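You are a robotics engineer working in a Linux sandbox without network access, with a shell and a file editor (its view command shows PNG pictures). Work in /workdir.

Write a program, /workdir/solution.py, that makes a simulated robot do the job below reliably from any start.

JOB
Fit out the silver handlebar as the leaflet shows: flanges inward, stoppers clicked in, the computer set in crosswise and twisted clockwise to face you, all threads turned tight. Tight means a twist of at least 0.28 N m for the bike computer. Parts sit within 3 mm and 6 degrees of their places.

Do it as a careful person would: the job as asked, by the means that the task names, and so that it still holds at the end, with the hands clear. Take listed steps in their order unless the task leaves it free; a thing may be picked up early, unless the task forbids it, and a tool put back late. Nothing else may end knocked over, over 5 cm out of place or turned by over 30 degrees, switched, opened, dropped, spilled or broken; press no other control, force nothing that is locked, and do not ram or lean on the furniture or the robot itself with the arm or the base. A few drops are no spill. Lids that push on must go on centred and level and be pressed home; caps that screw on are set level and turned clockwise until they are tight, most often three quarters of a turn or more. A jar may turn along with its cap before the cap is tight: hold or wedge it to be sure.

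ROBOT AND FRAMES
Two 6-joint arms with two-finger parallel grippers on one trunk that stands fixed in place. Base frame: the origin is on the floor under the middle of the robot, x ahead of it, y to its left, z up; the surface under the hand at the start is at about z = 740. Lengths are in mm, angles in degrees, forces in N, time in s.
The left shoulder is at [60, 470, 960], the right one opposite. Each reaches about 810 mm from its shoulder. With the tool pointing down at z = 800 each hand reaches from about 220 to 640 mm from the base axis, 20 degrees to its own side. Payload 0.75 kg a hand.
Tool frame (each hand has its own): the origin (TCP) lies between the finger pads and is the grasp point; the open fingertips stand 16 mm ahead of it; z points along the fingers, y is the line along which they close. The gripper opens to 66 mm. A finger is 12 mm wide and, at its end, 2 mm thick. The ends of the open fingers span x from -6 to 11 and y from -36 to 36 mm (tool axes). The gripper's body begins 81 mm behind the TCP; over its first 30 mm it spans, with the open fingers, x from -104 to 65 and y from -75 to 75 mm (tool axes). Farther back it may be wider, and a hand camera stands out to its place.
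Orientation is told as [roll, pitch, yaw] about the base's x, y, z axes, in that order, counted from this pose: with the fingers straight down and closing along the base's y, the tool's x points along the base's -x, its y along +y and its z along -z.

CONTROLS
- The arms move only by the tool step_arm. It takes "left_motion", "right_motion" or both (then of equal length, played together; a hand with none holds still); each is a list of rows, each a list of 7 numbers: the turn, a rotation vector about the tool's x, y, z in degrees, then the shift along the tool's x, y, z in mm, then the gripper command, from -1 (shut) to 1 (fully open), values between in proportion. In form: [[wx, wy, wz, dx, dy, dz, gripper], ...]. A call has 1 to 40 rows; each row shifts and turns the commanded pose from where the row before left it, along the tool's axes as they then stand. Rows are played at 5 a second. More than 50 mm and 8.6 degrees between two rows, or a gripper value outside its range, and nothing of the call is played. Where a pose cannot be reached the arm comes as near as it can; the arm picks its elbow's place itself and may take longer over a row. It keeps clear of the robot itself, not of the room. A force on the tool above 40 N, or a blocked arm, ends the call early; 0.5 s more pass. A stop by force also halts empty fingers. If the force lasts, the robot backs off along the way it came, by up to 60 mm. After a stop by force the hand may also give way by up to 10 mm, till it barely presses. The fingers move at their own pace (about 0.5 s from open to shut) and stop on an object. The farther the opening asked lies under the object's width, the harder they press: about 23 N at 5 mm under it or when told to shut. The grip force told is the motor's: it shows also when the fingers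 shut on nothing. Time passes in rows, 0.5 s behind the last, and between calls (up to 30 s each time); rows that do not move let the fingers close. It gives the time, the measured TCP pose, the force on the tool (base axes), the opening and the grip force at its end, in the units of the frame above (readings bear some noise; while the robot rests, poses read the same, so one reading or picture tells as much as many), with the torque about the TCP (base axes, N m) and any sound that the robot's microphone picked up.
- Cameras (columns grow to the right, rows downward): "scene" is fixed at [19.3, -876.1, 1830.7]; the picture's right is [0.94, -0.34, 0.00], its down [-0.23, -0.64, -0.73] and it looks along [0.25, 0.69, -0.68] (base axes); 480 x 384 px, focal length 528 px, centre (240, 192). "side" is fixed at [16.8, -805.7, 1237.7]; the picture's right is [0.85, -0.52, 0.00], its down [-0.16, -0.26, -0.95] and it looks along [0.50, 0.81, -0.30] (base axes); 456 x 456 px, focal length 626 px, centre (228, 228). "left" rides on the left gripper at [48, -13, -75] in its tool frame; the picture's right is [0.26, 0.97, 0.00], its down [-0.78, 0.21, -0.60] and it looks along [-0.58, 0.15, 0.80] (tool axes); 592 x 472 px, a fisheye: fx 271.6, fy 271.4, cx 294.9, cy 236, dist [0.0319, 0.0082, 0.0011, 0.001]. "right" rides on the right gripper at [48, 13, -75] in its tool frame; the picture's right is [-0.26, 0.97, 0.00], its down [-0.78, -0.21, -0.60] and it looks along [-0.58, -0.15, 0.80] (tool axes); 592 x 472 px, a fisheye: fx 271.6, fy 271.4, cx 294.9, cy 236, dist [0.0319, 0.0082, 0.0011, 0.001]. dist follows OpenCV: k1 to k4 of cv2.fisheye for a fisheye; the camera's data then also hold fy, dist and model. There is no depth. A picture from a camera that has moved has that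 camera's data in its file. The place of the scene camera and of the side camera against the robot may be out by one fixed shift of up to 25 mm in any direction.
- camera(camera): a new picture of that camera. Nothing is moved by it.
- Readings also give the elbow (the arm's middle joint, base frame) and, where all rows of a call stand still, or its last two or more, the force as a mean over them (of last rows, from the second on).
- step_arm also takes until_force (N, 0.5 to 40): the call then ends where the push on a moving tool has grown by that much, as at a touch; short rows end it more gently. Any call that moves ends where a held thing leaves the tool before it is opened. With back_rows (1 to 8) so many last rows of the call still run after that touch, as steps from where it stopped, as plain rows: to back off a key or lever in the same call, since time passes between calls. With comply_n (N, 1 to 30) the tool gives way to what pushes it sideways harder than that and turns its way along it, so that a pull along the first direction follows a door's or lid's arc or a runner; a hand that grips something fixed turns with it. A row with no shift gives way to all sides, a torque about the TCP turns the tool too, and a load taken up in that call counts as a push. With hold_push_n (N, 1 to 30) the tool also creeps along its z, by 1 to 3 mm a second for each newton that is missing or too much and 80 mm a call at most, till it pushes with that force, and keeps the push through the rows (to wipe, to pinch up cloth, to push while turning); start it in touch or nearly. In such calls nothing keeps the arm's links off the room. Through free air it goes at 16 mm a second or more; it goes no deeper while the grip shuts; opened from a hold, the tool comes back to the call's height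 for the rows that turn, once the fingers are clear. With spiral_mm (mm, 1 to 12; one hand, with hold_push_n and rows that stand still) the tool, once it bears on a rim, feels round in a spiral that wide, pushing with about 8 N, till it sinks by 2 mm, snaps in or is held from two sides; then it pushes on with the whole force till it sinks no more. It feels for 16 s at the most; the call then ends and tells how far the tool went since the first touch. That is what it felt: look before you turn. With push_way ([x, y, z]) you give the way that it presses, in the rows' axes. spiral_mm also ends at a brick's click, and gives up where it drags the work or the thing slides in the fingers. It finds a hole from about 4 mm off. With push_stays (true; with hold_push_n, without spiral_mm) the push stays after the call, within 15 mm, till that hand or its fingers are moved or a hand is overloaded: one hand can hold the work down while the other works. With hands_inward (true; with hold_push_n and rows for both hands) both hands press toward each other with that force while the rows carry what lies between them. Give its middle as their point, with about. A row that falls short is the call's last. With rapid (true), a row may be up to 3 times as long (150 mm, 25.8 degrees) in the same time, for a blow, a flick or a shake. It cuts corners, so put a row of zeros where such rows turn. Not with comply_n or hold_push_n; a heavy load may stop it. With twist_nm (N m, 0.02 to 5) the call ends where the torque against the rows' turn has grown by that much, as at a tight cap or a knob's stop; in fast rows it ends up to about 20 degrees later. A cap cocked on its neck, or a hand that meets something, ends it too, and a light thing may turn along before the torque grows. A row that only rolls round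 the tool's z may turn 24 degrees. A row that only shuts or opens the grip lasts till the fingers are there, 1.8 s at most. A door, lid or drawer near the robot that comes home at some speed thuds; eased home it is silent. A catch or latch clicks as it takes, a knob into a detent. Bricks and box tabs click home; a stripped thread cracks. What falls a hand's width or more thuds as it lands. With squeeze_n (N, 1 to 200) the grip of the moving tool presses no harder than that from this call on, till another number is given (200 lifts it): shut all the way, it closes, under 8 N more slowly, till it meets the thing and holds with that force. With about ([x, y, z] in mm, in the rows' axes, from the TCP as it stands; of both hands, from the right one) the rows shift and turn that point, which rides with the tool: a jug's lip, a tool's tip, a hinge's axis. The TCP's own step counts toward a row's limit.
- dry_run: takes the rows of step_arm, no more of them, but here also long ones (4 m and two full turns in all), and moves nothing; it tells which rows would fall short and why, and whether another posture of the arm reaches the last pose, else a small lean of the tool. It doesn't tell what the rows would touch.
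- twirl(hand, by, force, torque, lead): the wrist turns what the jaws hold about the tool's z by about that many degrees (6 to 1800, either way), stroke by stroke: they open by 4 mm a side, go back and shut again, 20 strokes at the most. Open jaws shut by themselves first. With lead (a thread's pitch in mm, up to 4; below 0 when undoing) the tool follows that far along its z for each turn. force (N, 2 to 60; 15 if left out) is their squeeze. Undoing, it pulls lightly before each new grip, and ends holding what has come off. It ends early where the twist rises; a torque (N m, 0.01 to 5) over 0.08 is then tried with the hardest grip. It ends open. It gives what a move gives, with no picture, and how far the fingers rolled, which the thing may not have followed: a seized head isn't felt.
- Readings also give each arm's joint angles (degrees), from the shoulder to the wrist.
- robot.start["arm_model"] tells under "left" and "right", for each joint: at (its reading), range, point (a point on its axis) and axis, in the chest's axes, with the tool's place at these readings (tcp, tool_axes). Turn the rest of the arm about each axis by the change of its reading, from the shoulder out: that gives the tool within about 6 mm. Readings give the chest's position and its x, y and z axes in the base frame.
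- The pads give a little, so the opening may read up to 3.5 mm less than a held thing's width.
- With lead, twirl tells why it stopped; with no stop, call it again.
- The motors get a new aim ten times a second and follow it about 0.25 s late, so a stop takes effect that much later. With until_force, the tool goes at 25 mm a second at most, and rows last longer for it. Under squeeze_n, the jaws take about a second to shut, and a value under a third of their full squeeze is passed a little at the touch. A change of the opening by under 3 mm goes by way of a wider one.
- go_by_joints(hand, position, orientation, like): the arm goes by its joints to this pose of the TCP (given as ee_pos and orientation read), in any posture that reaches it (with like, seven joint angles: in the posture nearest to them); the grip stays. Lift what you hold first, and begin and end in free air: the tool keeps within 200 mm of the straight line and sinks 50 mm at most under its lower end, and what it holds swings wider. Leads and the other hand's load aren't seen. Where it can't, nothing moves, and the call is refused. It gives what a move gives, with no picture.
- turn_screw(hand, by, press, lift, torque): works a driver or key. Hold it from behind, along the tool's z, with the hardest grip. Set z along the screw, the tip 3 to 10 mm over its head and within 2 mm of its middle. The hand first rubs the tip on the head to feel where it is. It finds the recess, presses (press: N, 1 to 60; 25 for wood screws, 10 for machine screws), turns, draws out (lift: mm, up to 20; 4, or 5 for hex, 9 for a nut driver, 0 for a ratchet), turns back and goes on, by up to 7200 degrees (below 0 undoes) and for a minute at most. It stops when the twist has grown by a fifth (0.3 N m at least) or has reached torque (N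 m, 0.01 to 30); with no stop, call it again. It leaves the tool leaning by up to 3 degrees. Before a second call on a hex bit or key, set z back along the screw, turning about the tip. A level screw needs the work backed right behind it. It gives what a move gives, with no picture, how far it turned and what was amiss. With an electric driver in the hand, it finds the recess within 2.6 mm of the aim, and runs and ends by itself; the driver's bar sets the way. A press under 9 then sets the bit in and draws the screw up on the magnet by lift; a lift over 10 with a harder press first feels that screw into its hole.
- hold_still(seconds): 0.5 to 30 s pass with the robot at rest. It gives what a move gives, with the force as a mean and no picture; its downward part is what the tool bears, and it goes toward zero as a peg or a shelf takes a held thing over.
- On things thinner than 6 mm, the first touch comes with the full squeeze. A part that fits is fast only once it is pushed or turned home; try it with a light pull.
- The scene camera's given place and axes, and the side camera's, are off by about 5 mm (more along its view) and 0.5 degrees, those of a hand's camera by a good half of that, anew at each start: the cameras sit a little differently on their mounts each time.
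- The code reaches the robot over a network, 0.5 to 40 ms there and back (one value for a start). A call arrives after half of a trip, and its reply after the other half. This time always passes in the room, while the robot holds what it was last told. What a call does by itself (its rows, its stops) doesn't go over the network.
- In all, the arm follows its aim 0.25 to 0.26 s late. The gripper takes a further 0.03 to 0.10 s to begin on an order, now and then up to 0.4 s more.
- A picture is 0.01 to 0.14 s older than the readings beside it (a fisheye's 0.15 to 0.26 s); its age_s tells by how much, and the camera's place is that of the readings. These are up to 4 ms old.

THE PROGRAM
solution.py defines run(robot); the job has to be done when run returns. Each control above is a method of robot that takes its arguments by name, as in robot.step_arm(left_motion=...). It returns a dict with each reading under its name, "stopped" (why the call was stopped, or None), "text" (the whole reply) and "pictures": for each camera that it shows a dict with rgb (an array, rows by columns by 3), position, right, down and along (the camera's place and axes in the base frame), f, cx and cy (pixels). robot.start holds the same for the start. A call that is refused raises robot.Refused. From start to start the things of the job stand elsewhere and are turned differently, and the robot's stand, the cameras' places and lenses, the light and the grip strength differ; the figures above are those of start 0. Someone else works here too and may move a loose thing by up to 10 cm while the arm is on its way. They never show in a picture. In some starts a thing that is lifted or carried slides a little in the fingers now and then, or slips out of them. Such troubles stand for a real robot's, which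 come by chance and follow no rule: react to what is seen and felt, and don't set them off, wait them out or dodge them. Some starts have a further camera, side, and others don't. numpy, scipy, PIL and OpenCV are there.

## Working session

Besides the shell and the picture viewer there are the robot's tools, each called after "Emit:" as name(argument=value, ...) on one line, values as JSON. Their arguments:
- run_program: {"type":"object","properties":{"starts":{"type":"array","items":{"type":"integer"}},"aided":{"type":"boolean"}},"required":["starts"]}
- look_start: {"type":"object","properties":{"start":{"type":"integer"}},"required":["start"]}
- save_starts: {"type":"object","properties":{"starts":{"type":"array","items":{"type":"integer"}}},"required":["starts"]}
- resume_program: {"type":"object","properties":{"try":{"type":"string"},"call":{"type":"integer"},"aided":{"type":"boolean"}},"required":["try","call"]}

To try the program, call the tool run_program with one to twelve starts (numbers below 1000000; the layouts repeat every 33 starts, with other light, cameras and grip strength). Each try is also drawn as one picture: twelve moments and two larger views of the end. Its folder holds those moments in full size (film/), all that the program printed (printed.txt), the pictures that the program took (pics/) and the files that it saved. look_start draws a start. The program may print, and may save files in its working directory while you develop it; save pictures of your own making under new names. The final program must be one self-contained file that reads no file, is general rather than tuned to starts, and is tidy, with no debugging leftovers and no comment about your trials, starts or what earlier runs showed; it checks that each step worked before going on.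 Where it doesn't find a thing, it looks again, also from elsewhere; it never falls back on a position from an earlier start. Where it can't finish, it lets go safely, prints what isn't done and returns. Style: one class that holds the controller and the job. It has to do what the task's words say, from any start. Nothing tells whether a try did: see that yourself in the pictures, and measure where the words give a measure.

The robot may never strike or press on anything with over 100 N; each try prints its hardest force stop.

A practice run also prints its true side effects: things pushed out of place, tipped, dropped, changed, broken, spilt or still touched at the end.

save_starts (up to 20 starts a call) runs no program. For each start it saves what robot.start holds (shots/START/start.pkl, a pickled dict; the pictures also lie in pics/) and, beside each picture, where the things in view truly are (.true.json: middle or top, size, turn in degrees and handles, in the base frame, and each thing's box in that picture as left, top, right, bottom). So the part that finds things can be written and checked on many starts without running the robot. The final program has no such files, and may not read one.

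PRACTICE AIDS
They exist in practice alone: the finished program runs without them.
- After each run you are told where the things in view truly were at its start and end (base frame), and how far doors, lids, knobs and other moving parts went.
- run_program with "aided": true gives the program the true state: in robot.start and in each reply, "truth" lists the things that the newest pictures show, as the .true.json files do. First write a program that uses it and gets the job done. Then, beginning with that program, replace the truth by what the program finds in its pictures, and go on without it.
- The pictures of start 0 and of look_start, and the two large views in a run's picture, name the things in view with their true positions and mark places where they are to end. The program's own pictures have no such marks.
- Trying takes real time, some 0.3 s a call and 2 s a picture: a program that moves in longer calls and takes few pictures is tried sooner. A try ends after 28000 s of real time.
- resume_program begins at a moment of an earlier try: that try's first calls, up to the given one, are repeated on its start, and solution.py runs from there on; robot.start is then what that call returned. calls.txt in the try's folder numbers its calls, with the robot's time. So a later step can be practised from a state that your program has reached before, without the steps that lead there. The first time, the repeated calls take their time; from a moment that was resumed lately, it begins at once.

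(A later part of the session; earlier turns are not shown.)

```bash
cd /workdir && cat build.sh && wc -l src/*.py && cat src/00_head.py src/05_shapes.py src/06_room.py
```

```text
#!/bin/bash
# build.sh [experiment]
cd /workdir/src
if [ -z "$1" ]; then cat [0-9]*.py > ../solution.py; else cat $(ls [0-8]*.py) dev_base.py $1 > ../solution.py; fi
cat $(ls [0-8]*.py) dev_base.py > ../job.py
python3 -m py_compile ../solution.py
   137 src/00_head.py
    94 src/05_shapes.py
    76 src/06_room.py
   224 src/10_arm.py
    96 src/20_calib.py
   107 src/30_vision.py
    94 src/35_find.py
   233 src/40_plan.py
    64 src/45_survey.py
   101 src/50_pick.py
   209 src/55_bar.py
   274 src/60_computer.py
    46 src/70_job.py
     4 src/90_run.py
    54 src/dev_base.py
    29 src/e1.py
    18 src/e10.py
    28 src/e11.py
    22 src/e12.py
    11 src/e13.py
    17 src/e14.py
    27 src/e15.py
    30 src/e16.py
    24 src/e2.py
    37 src/e3.py
    11 src/e4.py
    35 src/e5.py
    20 src/e6.py
    32 src/e7.py
    19 src/e8.py
     8 src/e9.py
    35 src/ex_lib.py
    11 src/full.py
     4 src/quiet.py
  2231 total
"""Fits out the handlebar: collar, grip, collar and stopper on each side, then the computer."""
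import re

import cv2
import numpy as np
from scipy.ndimage import gaussian_filter, gaussian_filter1d, label, maximum_filter, maximum_filter1d, minimum_filter1d
from scipy.sparse.csgraph import dijkstra
from scipy.spatial.transform import Rotation
from scipy.special import softmax

HANDS = ("right", "left")
SIDE = {"right": -1.0, "left": 1.0}
EX, EY, EZ = np.eye(3)
DEG = np.pi / 180
TABLE = 740.0
OPEN = 66.0
RELEASE = 43.0
ATTEMPTS = 5

# Poses of the left hand, which the right one mirrors: position, yaw and lean.
SURVEY = [((330, 300, 1040), 0, 0), ((400, 170, 990), 0, -15), ((420, 200, 1000), 60, 0), ((430, 400, 950), 90, 0),
          ((430, 420, 930), 90, 30), ((330, 380, 900), 30, 10), ((330, 200, 940), 0, 25), ((320, 230, 930), -60, 0),
          ((380, 250, 980), -100, -15), ((280, 160, 960), 0, -10)]
SHIFTS = ((0, 0, 0), (-25, -30, 30), (-10, 35, 50))
PARKED = ((300, 490, 1040), 0, 0)


def unit(v):
    v = np.asarray(v, float)
    return v / (np.linalg.norm(v, axis=-1, keepdims=True) + 1e-12)


def turn(v):
    """Rotation matrices of rotation vectors."""
    return Rotation.from_rotvec(np.array(v, float)).as_matrix()


def turn_of(R):
    return Rotation.from_matrix(np.array(R, float)).as_rotvec()


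def about(axis, angle):
    """Rotation matrices about the coordinate axis 0, 1 or 2."""
    angle = np.asarray(angle, float)
    R = np.zeros(angle.shape + (3, 3))
    i, j = (axis + 1) % 3, (axis + 2) % 3
    R[..., axis, axis] = 1
    R[..., i, i] = R[..., j, j] = np.cos(angle)
    R[..., j, i] = np.sin(angle)
    R[..., i, j] = -np.sin(angle)
    return R


def frame(R=np.eye(3), p=(0, 0, 0)):
    R, p = np.asarray(R, float), np.asarray(p, float)
    T = np.zeros(np.broadcast_shapes(R.shape[:-2], p.shape[:-1]) + (4, 4))
    T[..., :3, :3], T[..., :3, 3], T[..., 3, 3] = R, p, 1
    return T


def axis_frame(p, z, y):
    """The frame at p with this z axis and its y axis as near as can be to y."""
    z = unit(z)
    x = unit(np.cross(y, z))
    return frame(np.stack([x, np.cross(z, x), z], -1), p)


def inverse(T):
    return np.linalg.inv(T)


def apply(T, points):
    return np.asarray(points, float) @ T[:3, :3].T + T[:3, 3]


def shifted(T, by):
    return frame(p=by) @ T


def nudged(T, x):
    """T shifted by x[:3] and turned about its own origin by x[3:], both in the outer axes."""
    return frame(turn(x[3:6]) @ T[:3, :3], T[:3, 3] + x[:3])


def difference(A, B):
    """The nudge that takes B to A."""
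    return np.r_[A[:3, 3] - B[:3, 3], turn_of(A[:3, :3] @ B[:3, :3].T)]


def wrap(angle):
    return (angle + np.pi) % (2 * np.pi) - np.pi


def downward(p, yaw=0.0, lean=0.0):
    """A tool pose: fingers down, leant away from the camera's side, then turned about the vertical."""
    return frame(about(2, yaw * DEG) @ about(1, np.pi - lean * DEG), p)


def holding(part, along=0.0, roll=0.0, pitch=0.0, depth=3.0):
    """The tool pose whose pads lie across the part's z axis, with the camera on the side that this axis points to."""
    across = np.array([[0, -1, 0], [0, 0, -1], [1, 0, 0]])
    return part @ frame(about(2, roll * DEG) @ across @ about(1, pitch * DEG), along * EZ) @ frame(p=(-3.5, 0, -depth))


def flush(pitch, depth):
    """Where along a collar or a stopper's head the pads lie when no finger stands out ahead of it."""
    sin, cos = np.sin(pitch * DEG), np.cos(pitch * DEG)
    return 4.3 - max(6 * cos + (15 - depth) * sin, (11.5 - 0.24 * depth) * cos - 8 * sin)


def clasping(flip, lean, along, roll=0.0, depth=6.0):
    """The tool pose, in the computer's frame, whose pads lie on its long sides."""
    return frame(about(0, roll * DEG), (along, 0, -depth)) @ downward((0, 0, 0), flip, lean) @ frame(p=(-3.5, 0, -6))


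def to_pixels(lens, points):
    """Pixels of points that are given in the frame of a fisheye camera."""
    r = np.hypot(points[..., 0], points[..., 1]) + 1e-9
    angle = np.arctan2(r, points[..., 2])
    scale = angle * np.polyval(np.r_[lens["dist"][::-1], 1], angle ** 2) / r
    return np.stack([lens["cx"] + lens["f"] * scale * points[..., 0],
                     lens["cy"] + lens["fy"] * scale * points[..., 1]], -1)


def to_rays(lens, pixels):
    x, y = (pixels[..., 0] - lens["cx"]) / lens["f"], (pixels[..., 1] - lens["cy"]) / lens["fy"]
    r = angle = np.hypot(x, y) + 1e-9
    for _ in range(6):
        angle = r / np.polyval(np.r_[lens["dist"][::-1], 1], angle ** 2)
    return np.stack([np.sin(angle) * x / r, np.sin(angle) * y / r, np.cos(angle)], -1)


def sample(image, pixels):
    flat = pixels.reshape(-1, pixels.shape[-2], 2).astype(np.float32)
    values = cv2.remap(image, flat, None, cv2.INTER_LINEAR, borderMode=cv2.BORDER_REPLICATE)
    return values.reshape(pixels.shape[:-1] + image.shape[2:])

# A solid is a stack of tubes (from, to, inner radius, outer radius) along its own z; a core widens it to a rounded box.
# From afar it shows as a patch (colour, radius). Its postures are (tilt of z, turn from the patch's long axis, height).
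COLLAR = {"name": "collar", "across": 30, "colour": "blue", "patch": ("blue", 5),
          "tubes": [(-4.35, 4.35, 11.8, 14.65), (-4.0, 4.0, 11.4, 14.95)],
          "postures": [(90, 90, 32), (180, 0, 4.5), (180, 0, 18)]
          + [(90, yaw, height) for yaw in (90, 55, 125, 20, 160) for height in (30, 15)]}
GRIP = {"name": "grip", "across": 30, "colour": "orange", "patch": ("orange", 16),
        "tubes": [(-56.8, 53.6, 11.4, 15.0), (53.6, 56.8, 11.4, 18.7)],
        "postures": [(90, yaw, height) for height in (32, 17) for yaw in (0, 180)]}
STOPPER = {"name": "stopper", "across": 30, "colour": "dark", "patch": ("dark", 7),
           "tubes": [(-4.9, -3.0, 0.0, 13.2), (-3.0, 3.0, 0.0, 14.7), (3.0, 19.5, 0.0, 8.5), (19.5, 22.1, 0.0, 6.8)],
           "postures": [(180, 0, 22), (180, 0, 31)] + [(112, yaw, 14) for yaw in range(0, 360, 45)]}
COMPUTER = {"name": "computer", "across": 46, "patch": ("display", 12), "tubes": [(-20.0, 0.0, 0.0, 7.0)], "core": (28.0, 16.0),
            "marks": [{"colour": "green", "tubes": [(-0.1, 0.0, 0.0, 0.3)], "core": (25.6, 17.6), "middle": (2.9, 0, 0)},
                      {"colour": "orange", "tubes": [(-0.1, 0.0, 0.0, 0.3)], "core": (1.7, 8.2), "middle": (-29.0, 0, 0)}],
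            "postures": [(0, yaw + flip, 20) for yaw in (0, 25, -25, 60, -60, 90) for flip in (0, 180)]}
MOUNT = {"name": "mount", "colour": "blue", "patch": ("blue", 12),
         "tubes": [(-3.6, -1.8, 12.6, 18.8), (-5.0, -0.4, 14.0, 17.35)], "postures": [(0, 0, 140)]}
BUTTED_COLLAR = dict(COLLAR, tubes=[(-4.35, 4.35, 14.3, 14.8)], shaft=14.2)
STOPPER_HEAD = dict(STOPPER, tubes=STOPPER["tubes"][:2])
BAR_END = {"name": "bar", "colour": "metal", "tubes": [(0.0, 125.0, 0.0, 11.1)], "open": 125.0}

# What goes on each end of the bar, in order, and how far in from the end it is seated.
SEATS = (("inner collar", COLLAR, 128.7), ("grip", GRIP, 67.5), ("outer collar", COLLAR, 6.2), ("stopper", STOPPER, -4.4))

# Stages of starting a part on the bar: its tilt, its front's place (aside, up, in), the push along the bar and the push down.
HOOKING = ((10, 0, 2.5, -5, 0, 0), (10, 0, 2.5, 0, 0, 0), (10, 0, 2.5, 0.3, 2, 0), (10, 0, 0, 2, 2.5, 2), (5, 0, 0, 4, 2.5, 1.2),
           (0, 0, 0, 6, 2.5, 0))
PLUGGING = ((0, 0, 0, -5, 0, 0), (0, 0, 0, 0, 0, 0), (0, 0, 0, 2, 2.5, 0), (0, 1.7, 1.7, 2, 3, 0), (0, -1.7, 1.7, 2, 3, 0),
            (0, -1.7, -1.7, 2, 3, 0), (0, 1.7, -1.7, 2, 3, 0), (0, 0, 0, 4, 3.5, 0))

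# How high the computer's top stands over the mount's when it is set in.
SET_IN = 16.1
CROSSWISE = 90.5

# Half a turn of the computer about the middle of its display.
END_FOR_END = frame(about(2, np.pi), (5.8, 0, 0))

# The finger as convex pieces: x, distance outward from the pad, z.
FINGER = [[(x, y, 15) for x in (-2, 9.5) for y in (0, 2)] + [(x, y, z) for x, z in ((-17, -58), (24, -46)) for y in (2, 23)],
          [(x, y, z) for x, z in ((22, -45), (30, -50), (31, -58), (22, -70), (-11, -70), (-17, -58)) for y in (2.3, 24)]]

# Points on the edges of the shut fingers, the middle of their leading edge first.
SHUT_FINGERS = np.array([(x, y * (2 + 0.29 * up), 15 - up) for up in range(30) for x in (-2 - 0.2 * up, 9.5 + 0.24 * up) for y in (0, -1, 1)])


def pierces(solid, eye, points):
    """Whether the lines from the eye through these points meet the solid (all in the solid's frame)."""
    rays = points - eye
    along = np.where(np.abs(rays[:, 2]) < 1e-6, 1e-6, rays[:, 2])
    nearest = -(rays[:, :2] @ eye[:2]) / (rays[:, :2] ** 2).sum(1)
    met = np.zeros(len(rays), bool)
    for start, end, inner, outer in solid["tubes"]:
        t = np.sort([(start - eye[2]) / along, (end - eye[2]) / along], axis=0)
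        t = np.vstack([t, np.clip(nearest, t[0], t[1])])
        off = np.abs(eye[:2] + t[..., None] * rays[:, :2]) - solid.get("core", 0)
        radius = np.linalg.norm(np.maximum(off, 0), axis=-1)
        met |= (radius.min(0) < outer) & (radius.max(0) >= inner)
    return met


def outline(solid, eye):
    """Points on the solid's silhouette as seen from the eye, and the outward direction at each."""
    core, middle = np.r_[solid.get("core", (0, 0)), 0], solid.get("middle", 0)
    eye = eye - middle
    angle = (np.arange(48) + 0.5) * np.pi / 24
    radial = np.c_[np.cos(angle), np.sin(angle), np.zeros(48)]
    points, tangents = [], []
    for start, end, inner, outer in solid["tubes"]:
        for z in {start, end} - {solid.get("open")}:
            for radius in (radius for radius in (inner, outer) if radius > 1):
                points.append(radius * radial + z * EZ)
                tangents.append(np.cross(EZ, radial))
            for k in (0, 1) if core.any() else ():
                for side in (-1, 1):
                    run = np.arange(1.2 - core[k], core[k] - 1, 1.5)[:, None] * np.eye(3)[k]
                    points.append(run + side * (core[1 - k] + outer) * np.eye(3)[1 - k] + z * EZ)
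                    tangents.append(np.tile(np.eye(3)[k], (len(run), 1)))
        if not core.any() and np.hypot(*eye[:2]) > outer:
            z = np.arange(start + 1, end - 0.5, 2.0)[:, None] * EZ
            for side in (-1, 1):
                limb = np.arctan2(eye[1], eye[0]) + side * np.arccos(outer / np.hypot(*eye[:2]))
                points.append(z + outer * np.array([np.cos(limb), np.sin(limb), 0]))
                tangents.append(np.tile(EZ, (len(z), 1)))
    points = np.vstack(points)
    normals = unit(np.cross(points - eye, np.vstack(tangents)))
    side = pierces(solid, eye, points - 0.25 * normals) * 1 - pierces(solid, eye, points + 0.25 * normals)
    if "shaft" in solid:
        rays = (points - eye)[:, :2]
        nearest = -(rays @ eye[:2]) / (rays ** 2).sum(1)
        side *= (nearest > 1) | (np.linalg.norm(eye[:2] + nearest[:, None] * rays, axis=1) > solid["shaft"])
    return points[side != 0] + middle, (normals * side[:, None])[side != 0]


def block(T, half, radius=0.0):
    """An obstacle: a box around T whose outline in T's x and y is widened by the radius."""
    return np.r_[inverse(T)[:3].ravel(), half, radius]


def rod(a, b, radius):
    a, b = np.asarray(a, float), np.asarray(b, float)
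    return block(axis_frame((a + b) / 2, b - a, (0.3, 0.5, 0.8)), (0, 0, np.linalg.norm(b - a) / 2), radius)


def blocks_of(solid, T):
    return [block(T @ frame(p=(start + end) / 2 * EZ), (*solid.get("core", (0, 0)), (end - start) / 2), outer)
            for start, end, _, outer in solid["tubes"]]


def distances(blocks, points):
    """From each point to the nearest obstacle; below zero inside it."""
    blocks = np.asarray(blocks, np.float32)
    flat = points.reshape(-1, 3).astype(np.float32)
    gaps = []
    for some in np.array_split(flat, len(flat) // 400 + 1):
        x, y, z = (np.abs(blocks[:, 4 * k:4 * k + 3] @ some.T + blocks[:, 4 * k + 3, None]) - blocks[:, 12 + k, None] for k in range(3))
        side = np.sqrt(np.maximum(x, 0) ** 2 + np.maximum(y, 0) ** 2) + np.minimum(np.maximum(x, y), 0) - blocks[:, 15, None]
        gaps.append((np.sqrt(np.maximum(side, 0) ** 2 + np.maximum(z, 0) ** 2) + np.minimum(np.maximum(side, z), 0)).min(0))
    return np.concatenate(gaps).reshape(points.shape[:-1])


def balls_of(solid, T):
    """Balls (x, y, z, radius) that stand in for a carried solid."""
    x, y = solid.get("core", (0, 0))
    ring = np.unique([(i * x, j * y) for i in (-1, 0, 1) for j in (-1, 1)], axis=0)
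    balls = []
    for start, end, _, outer in solid["tubes"]:
        radius = min(outer, max((end - start) / 2, 4))
        spokes = about(2, np.arange(8) * np.pi / 4)[:, :2, 0] * (outer - radius) if outer > radius + 1 else np.zeros((1, 2))
        for z in np.linspace(min(start + radius, (start + end) / 2), max(end - radius, (start + end) / 2), int((end - start) / 14) + 1):
            balls += [(*(apply(T, (*(c + s), z))), radius) for c in ring for s in spokes]
    return np.array(balls)


# The table, and the robot's own platform.
ROOM = [block(frame(p=(500, 0, TABLE - 100)), (1000, 2000, 100)), block(frame(p=(-300, 0, TABLE)), (482, 2000, 103))]

# The hand as balls (x, y, z, radius) in the tool frame; a finger's y counts outward from its pad.
FINGER_BALLS = np.array([(x, y, z, r) for xs, y, z, r in (
    ((-0.5, 8), 1.2, 13.5, 1.5), ((-1, 8.5), 2.3, 8.5, 2.5), ((-1.5, 9), 3.3, 3, 3.4), ((-2, 10), 5, -4, 4.6),
    ((-2, 11), 7.5, -13, 6.5), ((-2, 12), 11, -27, 9), ((-5, 18), 13, -47, 12), ((-3, 14), 15, -64, 13)) for x in xs])
HAND_BALLS = np.array([(x, y, -86, 12) for x in (-26, 10) for y in (-44, -22, 0, 22, 44)]
                      + [(x, y, z, 7) for x in (-31, -8, 15) for y in (-69, -58, 58, 69) for z in (-82, -90)]
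                      + [(50, y, -80, 16) for y in (-13, 13)] + [(40, 0, -105, 24), (0, 0, -115, 33), (0, 0, -148, 34), (0, 0, -195, 40)]
                      + [(x, y, -115, 21) for x in (-92, -65, -38) for y in (-15, 15)])


def bar_end(side):
    """An end of the bar in the stand's frame: z points inward along it, y up."""
    return axis_frame((-104, side * 358, -16.3), (np.sin(6 * DEG), -side * np.cos(6 * DEG), 0), EZ)


def stand_blocks(S):
    """The stand with the bar and its levers; S lies in the middle of the computer mount's top."""
    rods = [((-135, 0, -140), (-135, 0, 12), 21), ((-135, 0, -15), (-58, 0, -15), 19), ((-80, -23, -15), (-80, 23, -15), 23),
            ((-80, -38, -15), (-80, -24, -15), 21), ((-62, -31, -11), (-28, -28, -11), 7), ((-32, -29, -11), (-10, -8, -11), 7),
            ((0, 0, -14), (0, 0, 0), 18), ((-80, -75, -15), (-80, 75, -15), 16)]
    for side in (-1, 1):
        rods += [(np.multiply(a, (1, side, 1)), np.multiply(b, (1, side, 1)), radius) for a, b, radius in (
            ((-80, 70, -15), (-80, 125, -15), 14), ((-80, 120, -15), (-105, 358, -15), 11.5), ((-89, 208, -15), (-91, 225, -15), 16),
            ((-88, 216, -17), (-50, 216, -27), 11), ((-55, 163, -25), (-52, 228, -27), 13), ((-48, 220, -30), (-43, 306, -47), 7))]
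    return [rod(apply(S, a), apply(S, b), radius) for a, b, radius in rods] + [block(S @ frame(p=(-135, 0, -140)), (52, 62, 8))]


def rest_blocks(G):
    """The rest that bears a grip at G (z toward the flange, y up): board, two rails and a cup."""
    return [block(G @ frame(p=(0, -26, -37)), (30, 6, 150)), rod(apply(G, (0, -20, -171)), apply(G, (0, 1, -171)), 14),
            *(block(G @ frame(p=(x, -16, -9)), (1.5, 4.5, 118)) for x in (-10, 10))]
```

```bash
cd /workdir && cat src/10_arm.py src/20_calib.py
```

```text
class HandlebarJob:
    SEAT_SPREAD = np.r_[4, 4, 5, np.full(3, 0.3 * DEG)]
    FRICTION = np.array([0.24, 0.14, 0.19, 0.1, 0.08, 0.25]) * DEG
    STIFFNESS = np.array([80, 150, 150, 70, 85, 11]) * 1000.0
    WEIGHT_GIVE = np.array([[0, 1.6, 0, 0, 0, 0], [0, 0.55, 2.0, 0, 0, 0], [0, 1.4, 0, 9.0, 4.7, 60]]) * DEG / 1000
    VIEW_SPREAD = np.r_[np.full(3, 0.4), np.full(3, 0.06 * DEG)]

    def __init__(self, robot):
        self.robot = robot
        self.troubles = (RuntimeError, ValueError, IndexError, cv2.error, robot.Refused)
        self.reply, self.heard, self.upset = robot.start, [], False
        self.shoulder, self.limits, self.q, self.aim = {}, {}, {}, {}
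        self.offset, self.mount, self.lens, self.cast = {}, {}, {}, {}
        self.opening = dict.fromkeys(HANDS, OPEN)
        self.stand, self.sockets, self.ends, self.stand_blocks = None, {}, {}, ROOM
        self.fixed, self.fixtures, self.rests = ROOM, ROOM, []
        self.parts, self.held = [], dict.fromkeys(HANDS)
        self.chance = np.random.default_rng(0)
        for hand in HANDS:
            self.learn_arm(hand)

    # ------------------------------------------------------------------ kinematics

    def learn_arm(self, hand):
        start = self.robot.start
        model = start["arm_model"][hand]
        point = np.array(model["point"])
        self.shoulder[hand] = point[1] + start["chest position"]
        self.links = np.linalg.norm([point[3] - point[1], point[5] - point[3], model["tcp"] - point[5]], axis=1)
        self.offset[hand] = np.zeros(6)
        self.q[hand] = self.joints(hand, self.reading(hand))
        self.anchor(hand)
        used = [0, 1, 3, 4, 5, 6]
        zero = (self.q[hand] - np.array(model["at"])[used] * DEG) * [0, 1, 1, 0, 0, 0]
        self.limits[hand] = (np.array(model["range"])[used] * DEG).T + zero
        picture = start["pictures"][hand]
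        self.lens[hand] = {k: np.array(picture[k], float) for k in ("f", "fy", "cx", "cy", "dist")}
        self.mount[hand] = inverse(self.reading(hand)) @ axis_frame(picture["position"], picture["along"], picture["down"])
        colours, tints = self.tints(self.view(hand, picture))
        self.cast[hand] = np.median(tints[(colours[:, 1] > 30) & (colours.max(1) < 250)], axis=0)

    def reading(self, hand):
        R = Rotation.from_euler("xyz", self.reply[hand + "_orientation"], degrees=True).as_matrix()
        return frame(R @ about(1, np.pi), self.reply[hand + "_ee_pos"])

    def chain(self, hand, q):
        """Elbow, wrist, tool pose and joint axes for one or many sets of joint angles."""
        q = np.asarray(q, float)
        waist = about(2, q[..., 0])
        upper = waist @ about(1, q[..., 1])
        fore = upper @ about(1, q[..., 2])
        rolled = fore @ about(2, q[..., 3])
        R = rolled @ about(1, q[..., 4]) @ about(2, q[..., 5])
        elbow = self.shoulder[hand] + self.links[0] * upper[..., 2]
        wrist = elbow + self.links[1] * fore[..., 2]
        axes = np.stack([waist[..., 2], waist[..., 1], waist[..., 1], fore[..., 2], rolled[..., 1], R[..., 2]], -2)
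        return elbow, wrist, frame(R, wrist + self.links[2] * R[..., 2]), axes

    def pose(self, hand, q):
        return self.chain(hand, q)[2]

    def jacobian(self, hand, q):
        elbow, wrist, T, axes = self.chain(hand, q)
        pivots = np.array([self.shoulder[hand]] * 2 + [elbow] + [wrist] * 3)
        return np.vstack([np.cross(axes, T[:3, 3] - pivots).T, axes.T])

    def joints(self, hand, T):
        """Joint angles for one or many tool poses; out of reach, the elbow's angle is zero."""
        a, b, c = self.links
        w = T[..., :3, 3] - c * T[..., :3, 2] - self.shoulder[hand]
        reach = np.linalg.norm(w, axis=-1)
        waist = np.arctan2(w[..., 1], w[..., 0])
        bend = np.arccos(np.clip((reach ** 2 - a * a - b * b) / (2 * a * b), -1, 1))
        lift = np.arccos(w[..., 2] / reach) - np.arctan2(b * np.sin(bend), a + b * np.cos(bend))
        R = np.swapaxes(about(2, waist) @ about(1, lift + bend), -1, -2) @ T[..., :3, :3]
        return np.stack([waist, lift, bend, np.arctan2(R[..., 1, 2], R[..., 0, 2]),
                         np.arccos(np.clip(R[..., 2, 2], -1, 1)), np.arctan2(R[..., 2, 1], -R[..., 2, 0])], -1)

    def true_q(self, hand):
        return self.q[hand] + self.offset[hand]

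    def tool(self, hand):
        """Where the tool truly is, by the calibrated model."""
        return self.pose(hand, self.true_q(hand))

    def carried(self, hand):
        """The held part's pose."""
        return self.tool(hand) @ self.held[hand]["in_hand"]

    # ------------------------------------------------------------------ motion

    def take(self, reply):
        self.reply = reply
        for hand in HANDS:
            self.q[hand] = self.joints(hand, self.reading(hand))
        for line in reply["text"].splitlines():
            self.heard += re.findall("snap|pop", line) if "heard" in line else []

    def play(self, aims, **options):
        """Commands each hand through its list of motor angles, a row for each; tells why it stopped."""
        count = max(len(path) for path in aims.values())
        for first in range(0, count, 40):
            motion = {}
            for hand, path in aims.items():
                rows, before = [], self.pose(hand, self.aim[hand])
                for k in range(first, min(first + 40, count)):
                    self.aim[hand] = np.array(path[min(k, len(path) - 1)], float)
                    after = self.pose(hand, self.aim[hand])
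                    step = inverse(before) @ after
                    row = np.r_[turn_of(step[:3, :3]) / DEG, step[:3, 3], 2 * self.opening[hand] / OPEN - 1]
                    rows.append([round(float(v), 5) for v in row])
                    before = after
                motion[hand + "_motion"] = rows
            self.take(self.robot.step_arm(**motion, **options))
            for hand in aims if self.reply["stopped"] else ():
                self.anchor(hand)
            for hand, part in self.held.items():
                if part is not None and self.reply[hand + "_width"] < part["solid"]["across"] / 2:
                    part["pose"], self.held[hand] = self.carried(hand) if "seat" in part else None, None
                    self.fingers(hand, part["solid"]["across"] + 14)
                    raise RuntimeError(f"the {part['solid']['name']} slipped out of the {hand} hand")
            if self.reply["stopped"]:
                break
        return self.reply["stopped"]

    def spaced(self, hand, waypoints, step=35.0, turn_step=8.0):
        """A path through waypoints in joint space, in rows of at most these mm and degrees."""
        path = []
        for a, b in zip(waypoints[:-1], waypoints[1:]):
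            T = self.pose(hand, np.linspace(a, b, 9))
            mm = np.linalg.norm(np.diff(T[:, :3, 3], axis=0), axis=1).max()
            angle = np.linalg.norm(turn_of(np.swapaxes(T[:-1, :3, :3], 1, 2) @ T[1:, :3, :3]), axis=1).max()
            count = int(np.ceil(8 * max(mm / step, max(angle, np.abs(b - a).max() / 8) / DEG / turn_step, 1e-6)))
            path += list(np.linspace(a, b, count + 1)[1:])
        return path

    def sag(self, hand, q):
        """By how much the motors' aim has to lie past q to bear the arm's weight."""
        elbow, wrist, T, axes = self.chain(hand, q)
        pivots = np.stack([0 * elbow + self.shoulder[hand]] * 2 + [elbow] + [wrist] * 3, -2)
        weights = (elbow, wrist, wrist + T[..., :3, :3] @ [-10, 0, 100])
        return sum(give * np.cross(axes, at[..., None, :] - pivots)[..., 2] for give, at in zip(self.WEIGHT_GIVE, weights))

    def anchor(self, hand):
        """After a call that has moved the motors' aim by itself, takes that aim to lie where the arm is."""
        self.aim[hand] = self.q[hand] + self.sag(hand, self.q[hand])

    def follow(self, paths, free=True, **options):
        """Takes the hands along paths of true joint angles, aiming past each row by the joints' sag and friction."""
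        aims, due = {}, {}
        for hand, path in paths.items():
            path = np.array(path) - self.offset[hand]
            rows, due[hand] = [self.aim[hand]], self.q[hand]
            for q, sag in zip(path, self.sag(hand, path)):
                friction = self.FRICTION + np.abs(sag) / 2
                middle = q + friction * np.tanh((q - due[hand]) / (0.05 * DEG))
                due[hand] = np.clip(due[hand], middle - friction, middle + friction)
                rows.append(middle + sag)
            aims[hand] = self.spaced(hand, rows, 48, 8.4)
        stopped = self.play(aims, **options)
        for hand in paths if free and not stopped else ():
            miss = self.q[hand] - due[hand]
            self.aim[hand] = self.aim[hand] + miss * np.clip(np.abs(miss) / (0.8 * DEG), 0.3, 1)
        return stopped

    def line(self, hand, T, step=10.0, turn_step=4.0):
        """The joint path of a straight move of the tool to T."""
        start = self.tool(hand)
        x = difference(T, start)
        count = int(np.ceil(max(np.linalg.norm(x[:3]) / step, np.linalg.norm(x[3:]) / DEG / turn_step, 1e-6)))
        poses = np.array([nudged(start, x * k / count) for k in range(1, count + 1)])
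        return np.unwrap(np.vstack([self.true_q(hand), self.joints(hand, poses)]), axis=0)[1:]

    def slide(self, hand, T, step=10.0, **options):
        return self.follow({hand: self.line(hand, T, step)}, **options)

    def settle(self, hand, T, within=0.6, tries=6):
        """Corrects the pose in free air until the tool is at T."""
        for _ in range(tries):
            miss = difference(T, self.tool(hand))
            if np.linalg.norm(miss[:3]) < within and np.linalg.norm(miss[3:]) < within * DEG:
                return True
            self.slide(hand, T)
        return False

    def loaded(self, hand, T, force, at):
        """The joint angles to aim at for a tool, held back at T, to bear at that point with this force and no other."""
        q = self.joints(hand, T)
        return q + self.jacobian(hand, q).T @ np.r_[force, np.cross(at - T[:3, 3], force)] / self.STIFFNESS

    def press(self, hand, T, force, at):
        return self.follow({hand: [self.loaded(hand, T, force * share, at) for share in np.linspace(0, 1, 5)]}, free=False)

    def relax(self, hand):
        """Takes the load off the arm where it stands."""
        self.slide(hand, self.tool(hand), free=False)

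    def rest(self, hand, rows=2):
        self.play({hand: [self.aim[hand]] * rows})

    def fingers(self, hand, opening, **options):
        """Opens or shuts the fingers; gives the width they end at."""
        self.opening[hand] = opening
        self.play({hand: [self.aim[hand]] * 3}, **options)
        return self.reply[hand + "_width"]

    # ------------------------------------------------------------------ pictures

    def view(self, hand, picture):
        """A picture of the hand's camera together with the state of the arm."""
        return {"hand": hand, "rgb": np.array(picture["rgb"], np.uint8), "q": self.q[hand].copy(),
                "width": float(self.reply[hand + "_width"]), "lens": self.lens[hand], "fix": np.zeros(6)}

    def look(self, hand, rested=False):
        """A new view from the hand at rest."""
        if not rested:
            self.rest(hand, 1)
        return self.view(hand, self.robot.camera(camera=hand)["pictures"][hand])

    def camera(self, view):
        hand = view["hand"]
        return nudged(self.pose(hand, view["q"] + self.offset[hand]) @ self.mount[hand], view["fix"])

    # ------------------------------------------------------------------ self-calibration

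    def features(self, view):
        grey = cv2.cvtColor(view["rgb"], cv2.COLOR_RGB2GRAY)
        usable = cv2.erode(self.unhidden(view), np.ones((13, 13), np.uint8))
        keys, words = cv2.SIFT_create(1500, contrastThreshold=0.008).detectAndCompute(grey, usable)
        pixels = np.array([k.pt for k in keys]) - 0.25
        colour = sample(cv2.blur(view["rgb"], (9, 9)), pixels[None])[0] + 1.0
        tint = np.log(colour[:, :2] / colour[:, 1:])
        plain = np.linalg.norm(tint - np.median(tint, axis=0), axis=1) < 0.05
        return to_rays(view["lens"], pixels), np.sqrt(words / words.sum(1, keepdims=True)), plain

    @staticmethod
    def matches(features, cameras, gate):
        """Features seen in two pictures: the pictures' numbers, both rays, and whether they are grey."""
        found = []
        for i, (rays_i, words_i, plain) in enumerate(features):
            for j, (rays_j, words_j, _) in enumerate(features[:i]):
                base = cameras[j][:3, 3] - cameras[i][:3, 3]
                if not 15 < np.linalg.norm(base) < 380:
                    continue
                across = unit(np.cross(rays_i @ cameras[i][:3, :3].T, base)) @ cameras[j][:3, :3]
                alike = words_i @ words_j.T
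                alike[np.abs(across.astype(np.float32) @ rays_j.T.astype(np.float32)) > gate] = 0
                own, best = np.arange(len(alike)), alike.argmax(1)
                mutual, first = alike.argmax(0)[best] == own, 1 - alike[own, best]
                alike[own, best] = 0
                good = mutual & (first < 0.55 * (1 - alike.max(1))) & (first < 0.08)
                found += [(i, j, rays_i[k], rays_j[best[k]], plain[k]) for k in own[good]]
        return [np.array(column) for column in zip(*found)]

    @staticmethod
    def match_errors(A, B, rays_a, rays_b):
        """Per match, in radians: how far the rays miss each other and the table; and where they meet."""
        a, b = np.einsum("nij,nj->ni", A[:, :3, :3], rays_a), np.einsum("nij,nj->ni", B[:, :3, :3], rays_b)
        base = B[:, :3, 3] - A[:, :3, 3]
        across_a, across_b = np.cross(a, base), np.cross(b, base)
        miss = (across_a * b).sum(1) / np.sqrt((across_a ** 2).sum(1) + (across_b ** 2).sum(1))
        normal = np.cross(a, b)
        meet = A[:, :3, 3] + a * (-(across_b * normal).sum(1) / (normal ** 2).sum(1))[:, None]
        on_table = A[:, :3, 3] + a * ((TABLE - A[:, 2, 3]) / np.minimum(a[:, 2], -0.05))[:, None]
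        height = (np.cross(unit(on_table - B[:, :3, 3]), b) * unit(across_a)).sum(1) / 1.5
        return np.stack([miss, height], 1), meet

    def calibrate(self, views):
        """Finds the joints' zero errors and the cameras' seats from what overlapping pictures share.

        Gives the number of matches that agree with the table's height, and the matched points in the room."""
        count = len(views)
        seats = dict(self.mount)
        spread = np.r_[np.tile(np.r_[np.array([1, .6, .6, 2.5, 2.5, 2.5]) * DEG, self.SEAT_SPREAD], 2),
                       np.tile(self.VIEW_SPREAD, count)]

        def cameras(x):
            for k, hand in enumerate(HANDS):
                self.offset[hand] = x[12 * k:12 * k + 6]
                self.mount[hand] = nudged(seats[hand], x[12 * k + 6:12 * k + 12])
            for view, fix in zip(views, x[24:].reshape(-1, 6)):
                view["fix"] = fix
            return np.array([self.camera(view) for view in views])

        def adjust(x, found, on_table, scales):
            a, b, rays_a, rays_b = found[:4]
            columns = np.concatenate([6 * a[:, None] + np.arange(6), 6 * b[:, None] + np.arange(6)], 1)
            tiny = np.diag([1e-3] * 3 + [1e-6] * 3)
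            for scale in scales:
                C = cameras(x)
                chain = np.c_[np.zeros((6 * count, 24)), np.eye(6 * count)]
                for k in range(24):
                    moved = cameras(x + 1e-5 * np.eye(len(x))[k])
                    chain[:, k] = np.concatenate([difference(m, c) for m, c in zip(moved, C)]) / 1e-5
                errors = self.match_errors(C[a], C[b], rays_a, rays_b)[0]
                J = np.zeros((len(a), 2, 12))
                for k, step in enumerate(tiny):
                    moved = np.array([nudged(c, step) for c in C])
                    J[..., k] = (self.match_errors(moved[a], C[b], rays_a, rays_b)[0] - errors) / step[k]
                    J[..., 6 + k] = (self.match_errors(C[a], moved[b], rays_a, rays_b)[0] - errors) / step[k]
                weight = np.c_[np.ones(len(a)), on_table] / (1 + (errors / scale) ** 2) ** 2 / (1.5 * scale) ** 2
                weight[:, 1] *= np.abs(errors[:, 0]) < 2 * scale
                H, g = np.zeros((6 * count, 6 * count)), np.zeros(6 * count)
                np.add.at(H, (columns[:, :, None], columns[:, None, :]), np.einsum("nri,nr,nrj->nij", J, weight, J))
                np.add.at(g, columns, np.einsum("nri,nr->ni", J, weight * errors))
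                x = x - np.linalg.solve(chain.T @ H @ chain + np.diag(spread ** -2), chain.T @ g + x / spread ** 2)
            C = cameras(x)
            return (x,) + self.match_errors(C[a], C[b], rays_a, rays_b)

        features = [self.features(view) for view in views]
        x = np.zeros(len(spread))
        found = self.matches(features, cameras(x), 0.2)
        x, errors, meet = adjust(x, found, np.zeros(len(found[0])), np.geomspace(0.1, 0.002, 10))
        found = self.matches(features, cameras(x), 0.012)
        x, errors, meet = adjust(x, found, np.zeros(len(found[0])), [0.003, 0.002])
        on_table = (found[4] & (np.abs(meet - [470, 0, TABLE]) < [210, 520, 20]).all(1) & (np.abs(errors[:, 0]) < 0.003))
        x, errors, meet = adjust(x, found, on_table, [0.03, 0.015, 0.008, 0.004, 0.002, 0.0015, 0.0015, 0.0015])
        return int((np.abs(errors[on_table]) < 0.003).all(1).sum()), meet[np.abs(errors[:, 0]) < 0.003]
```

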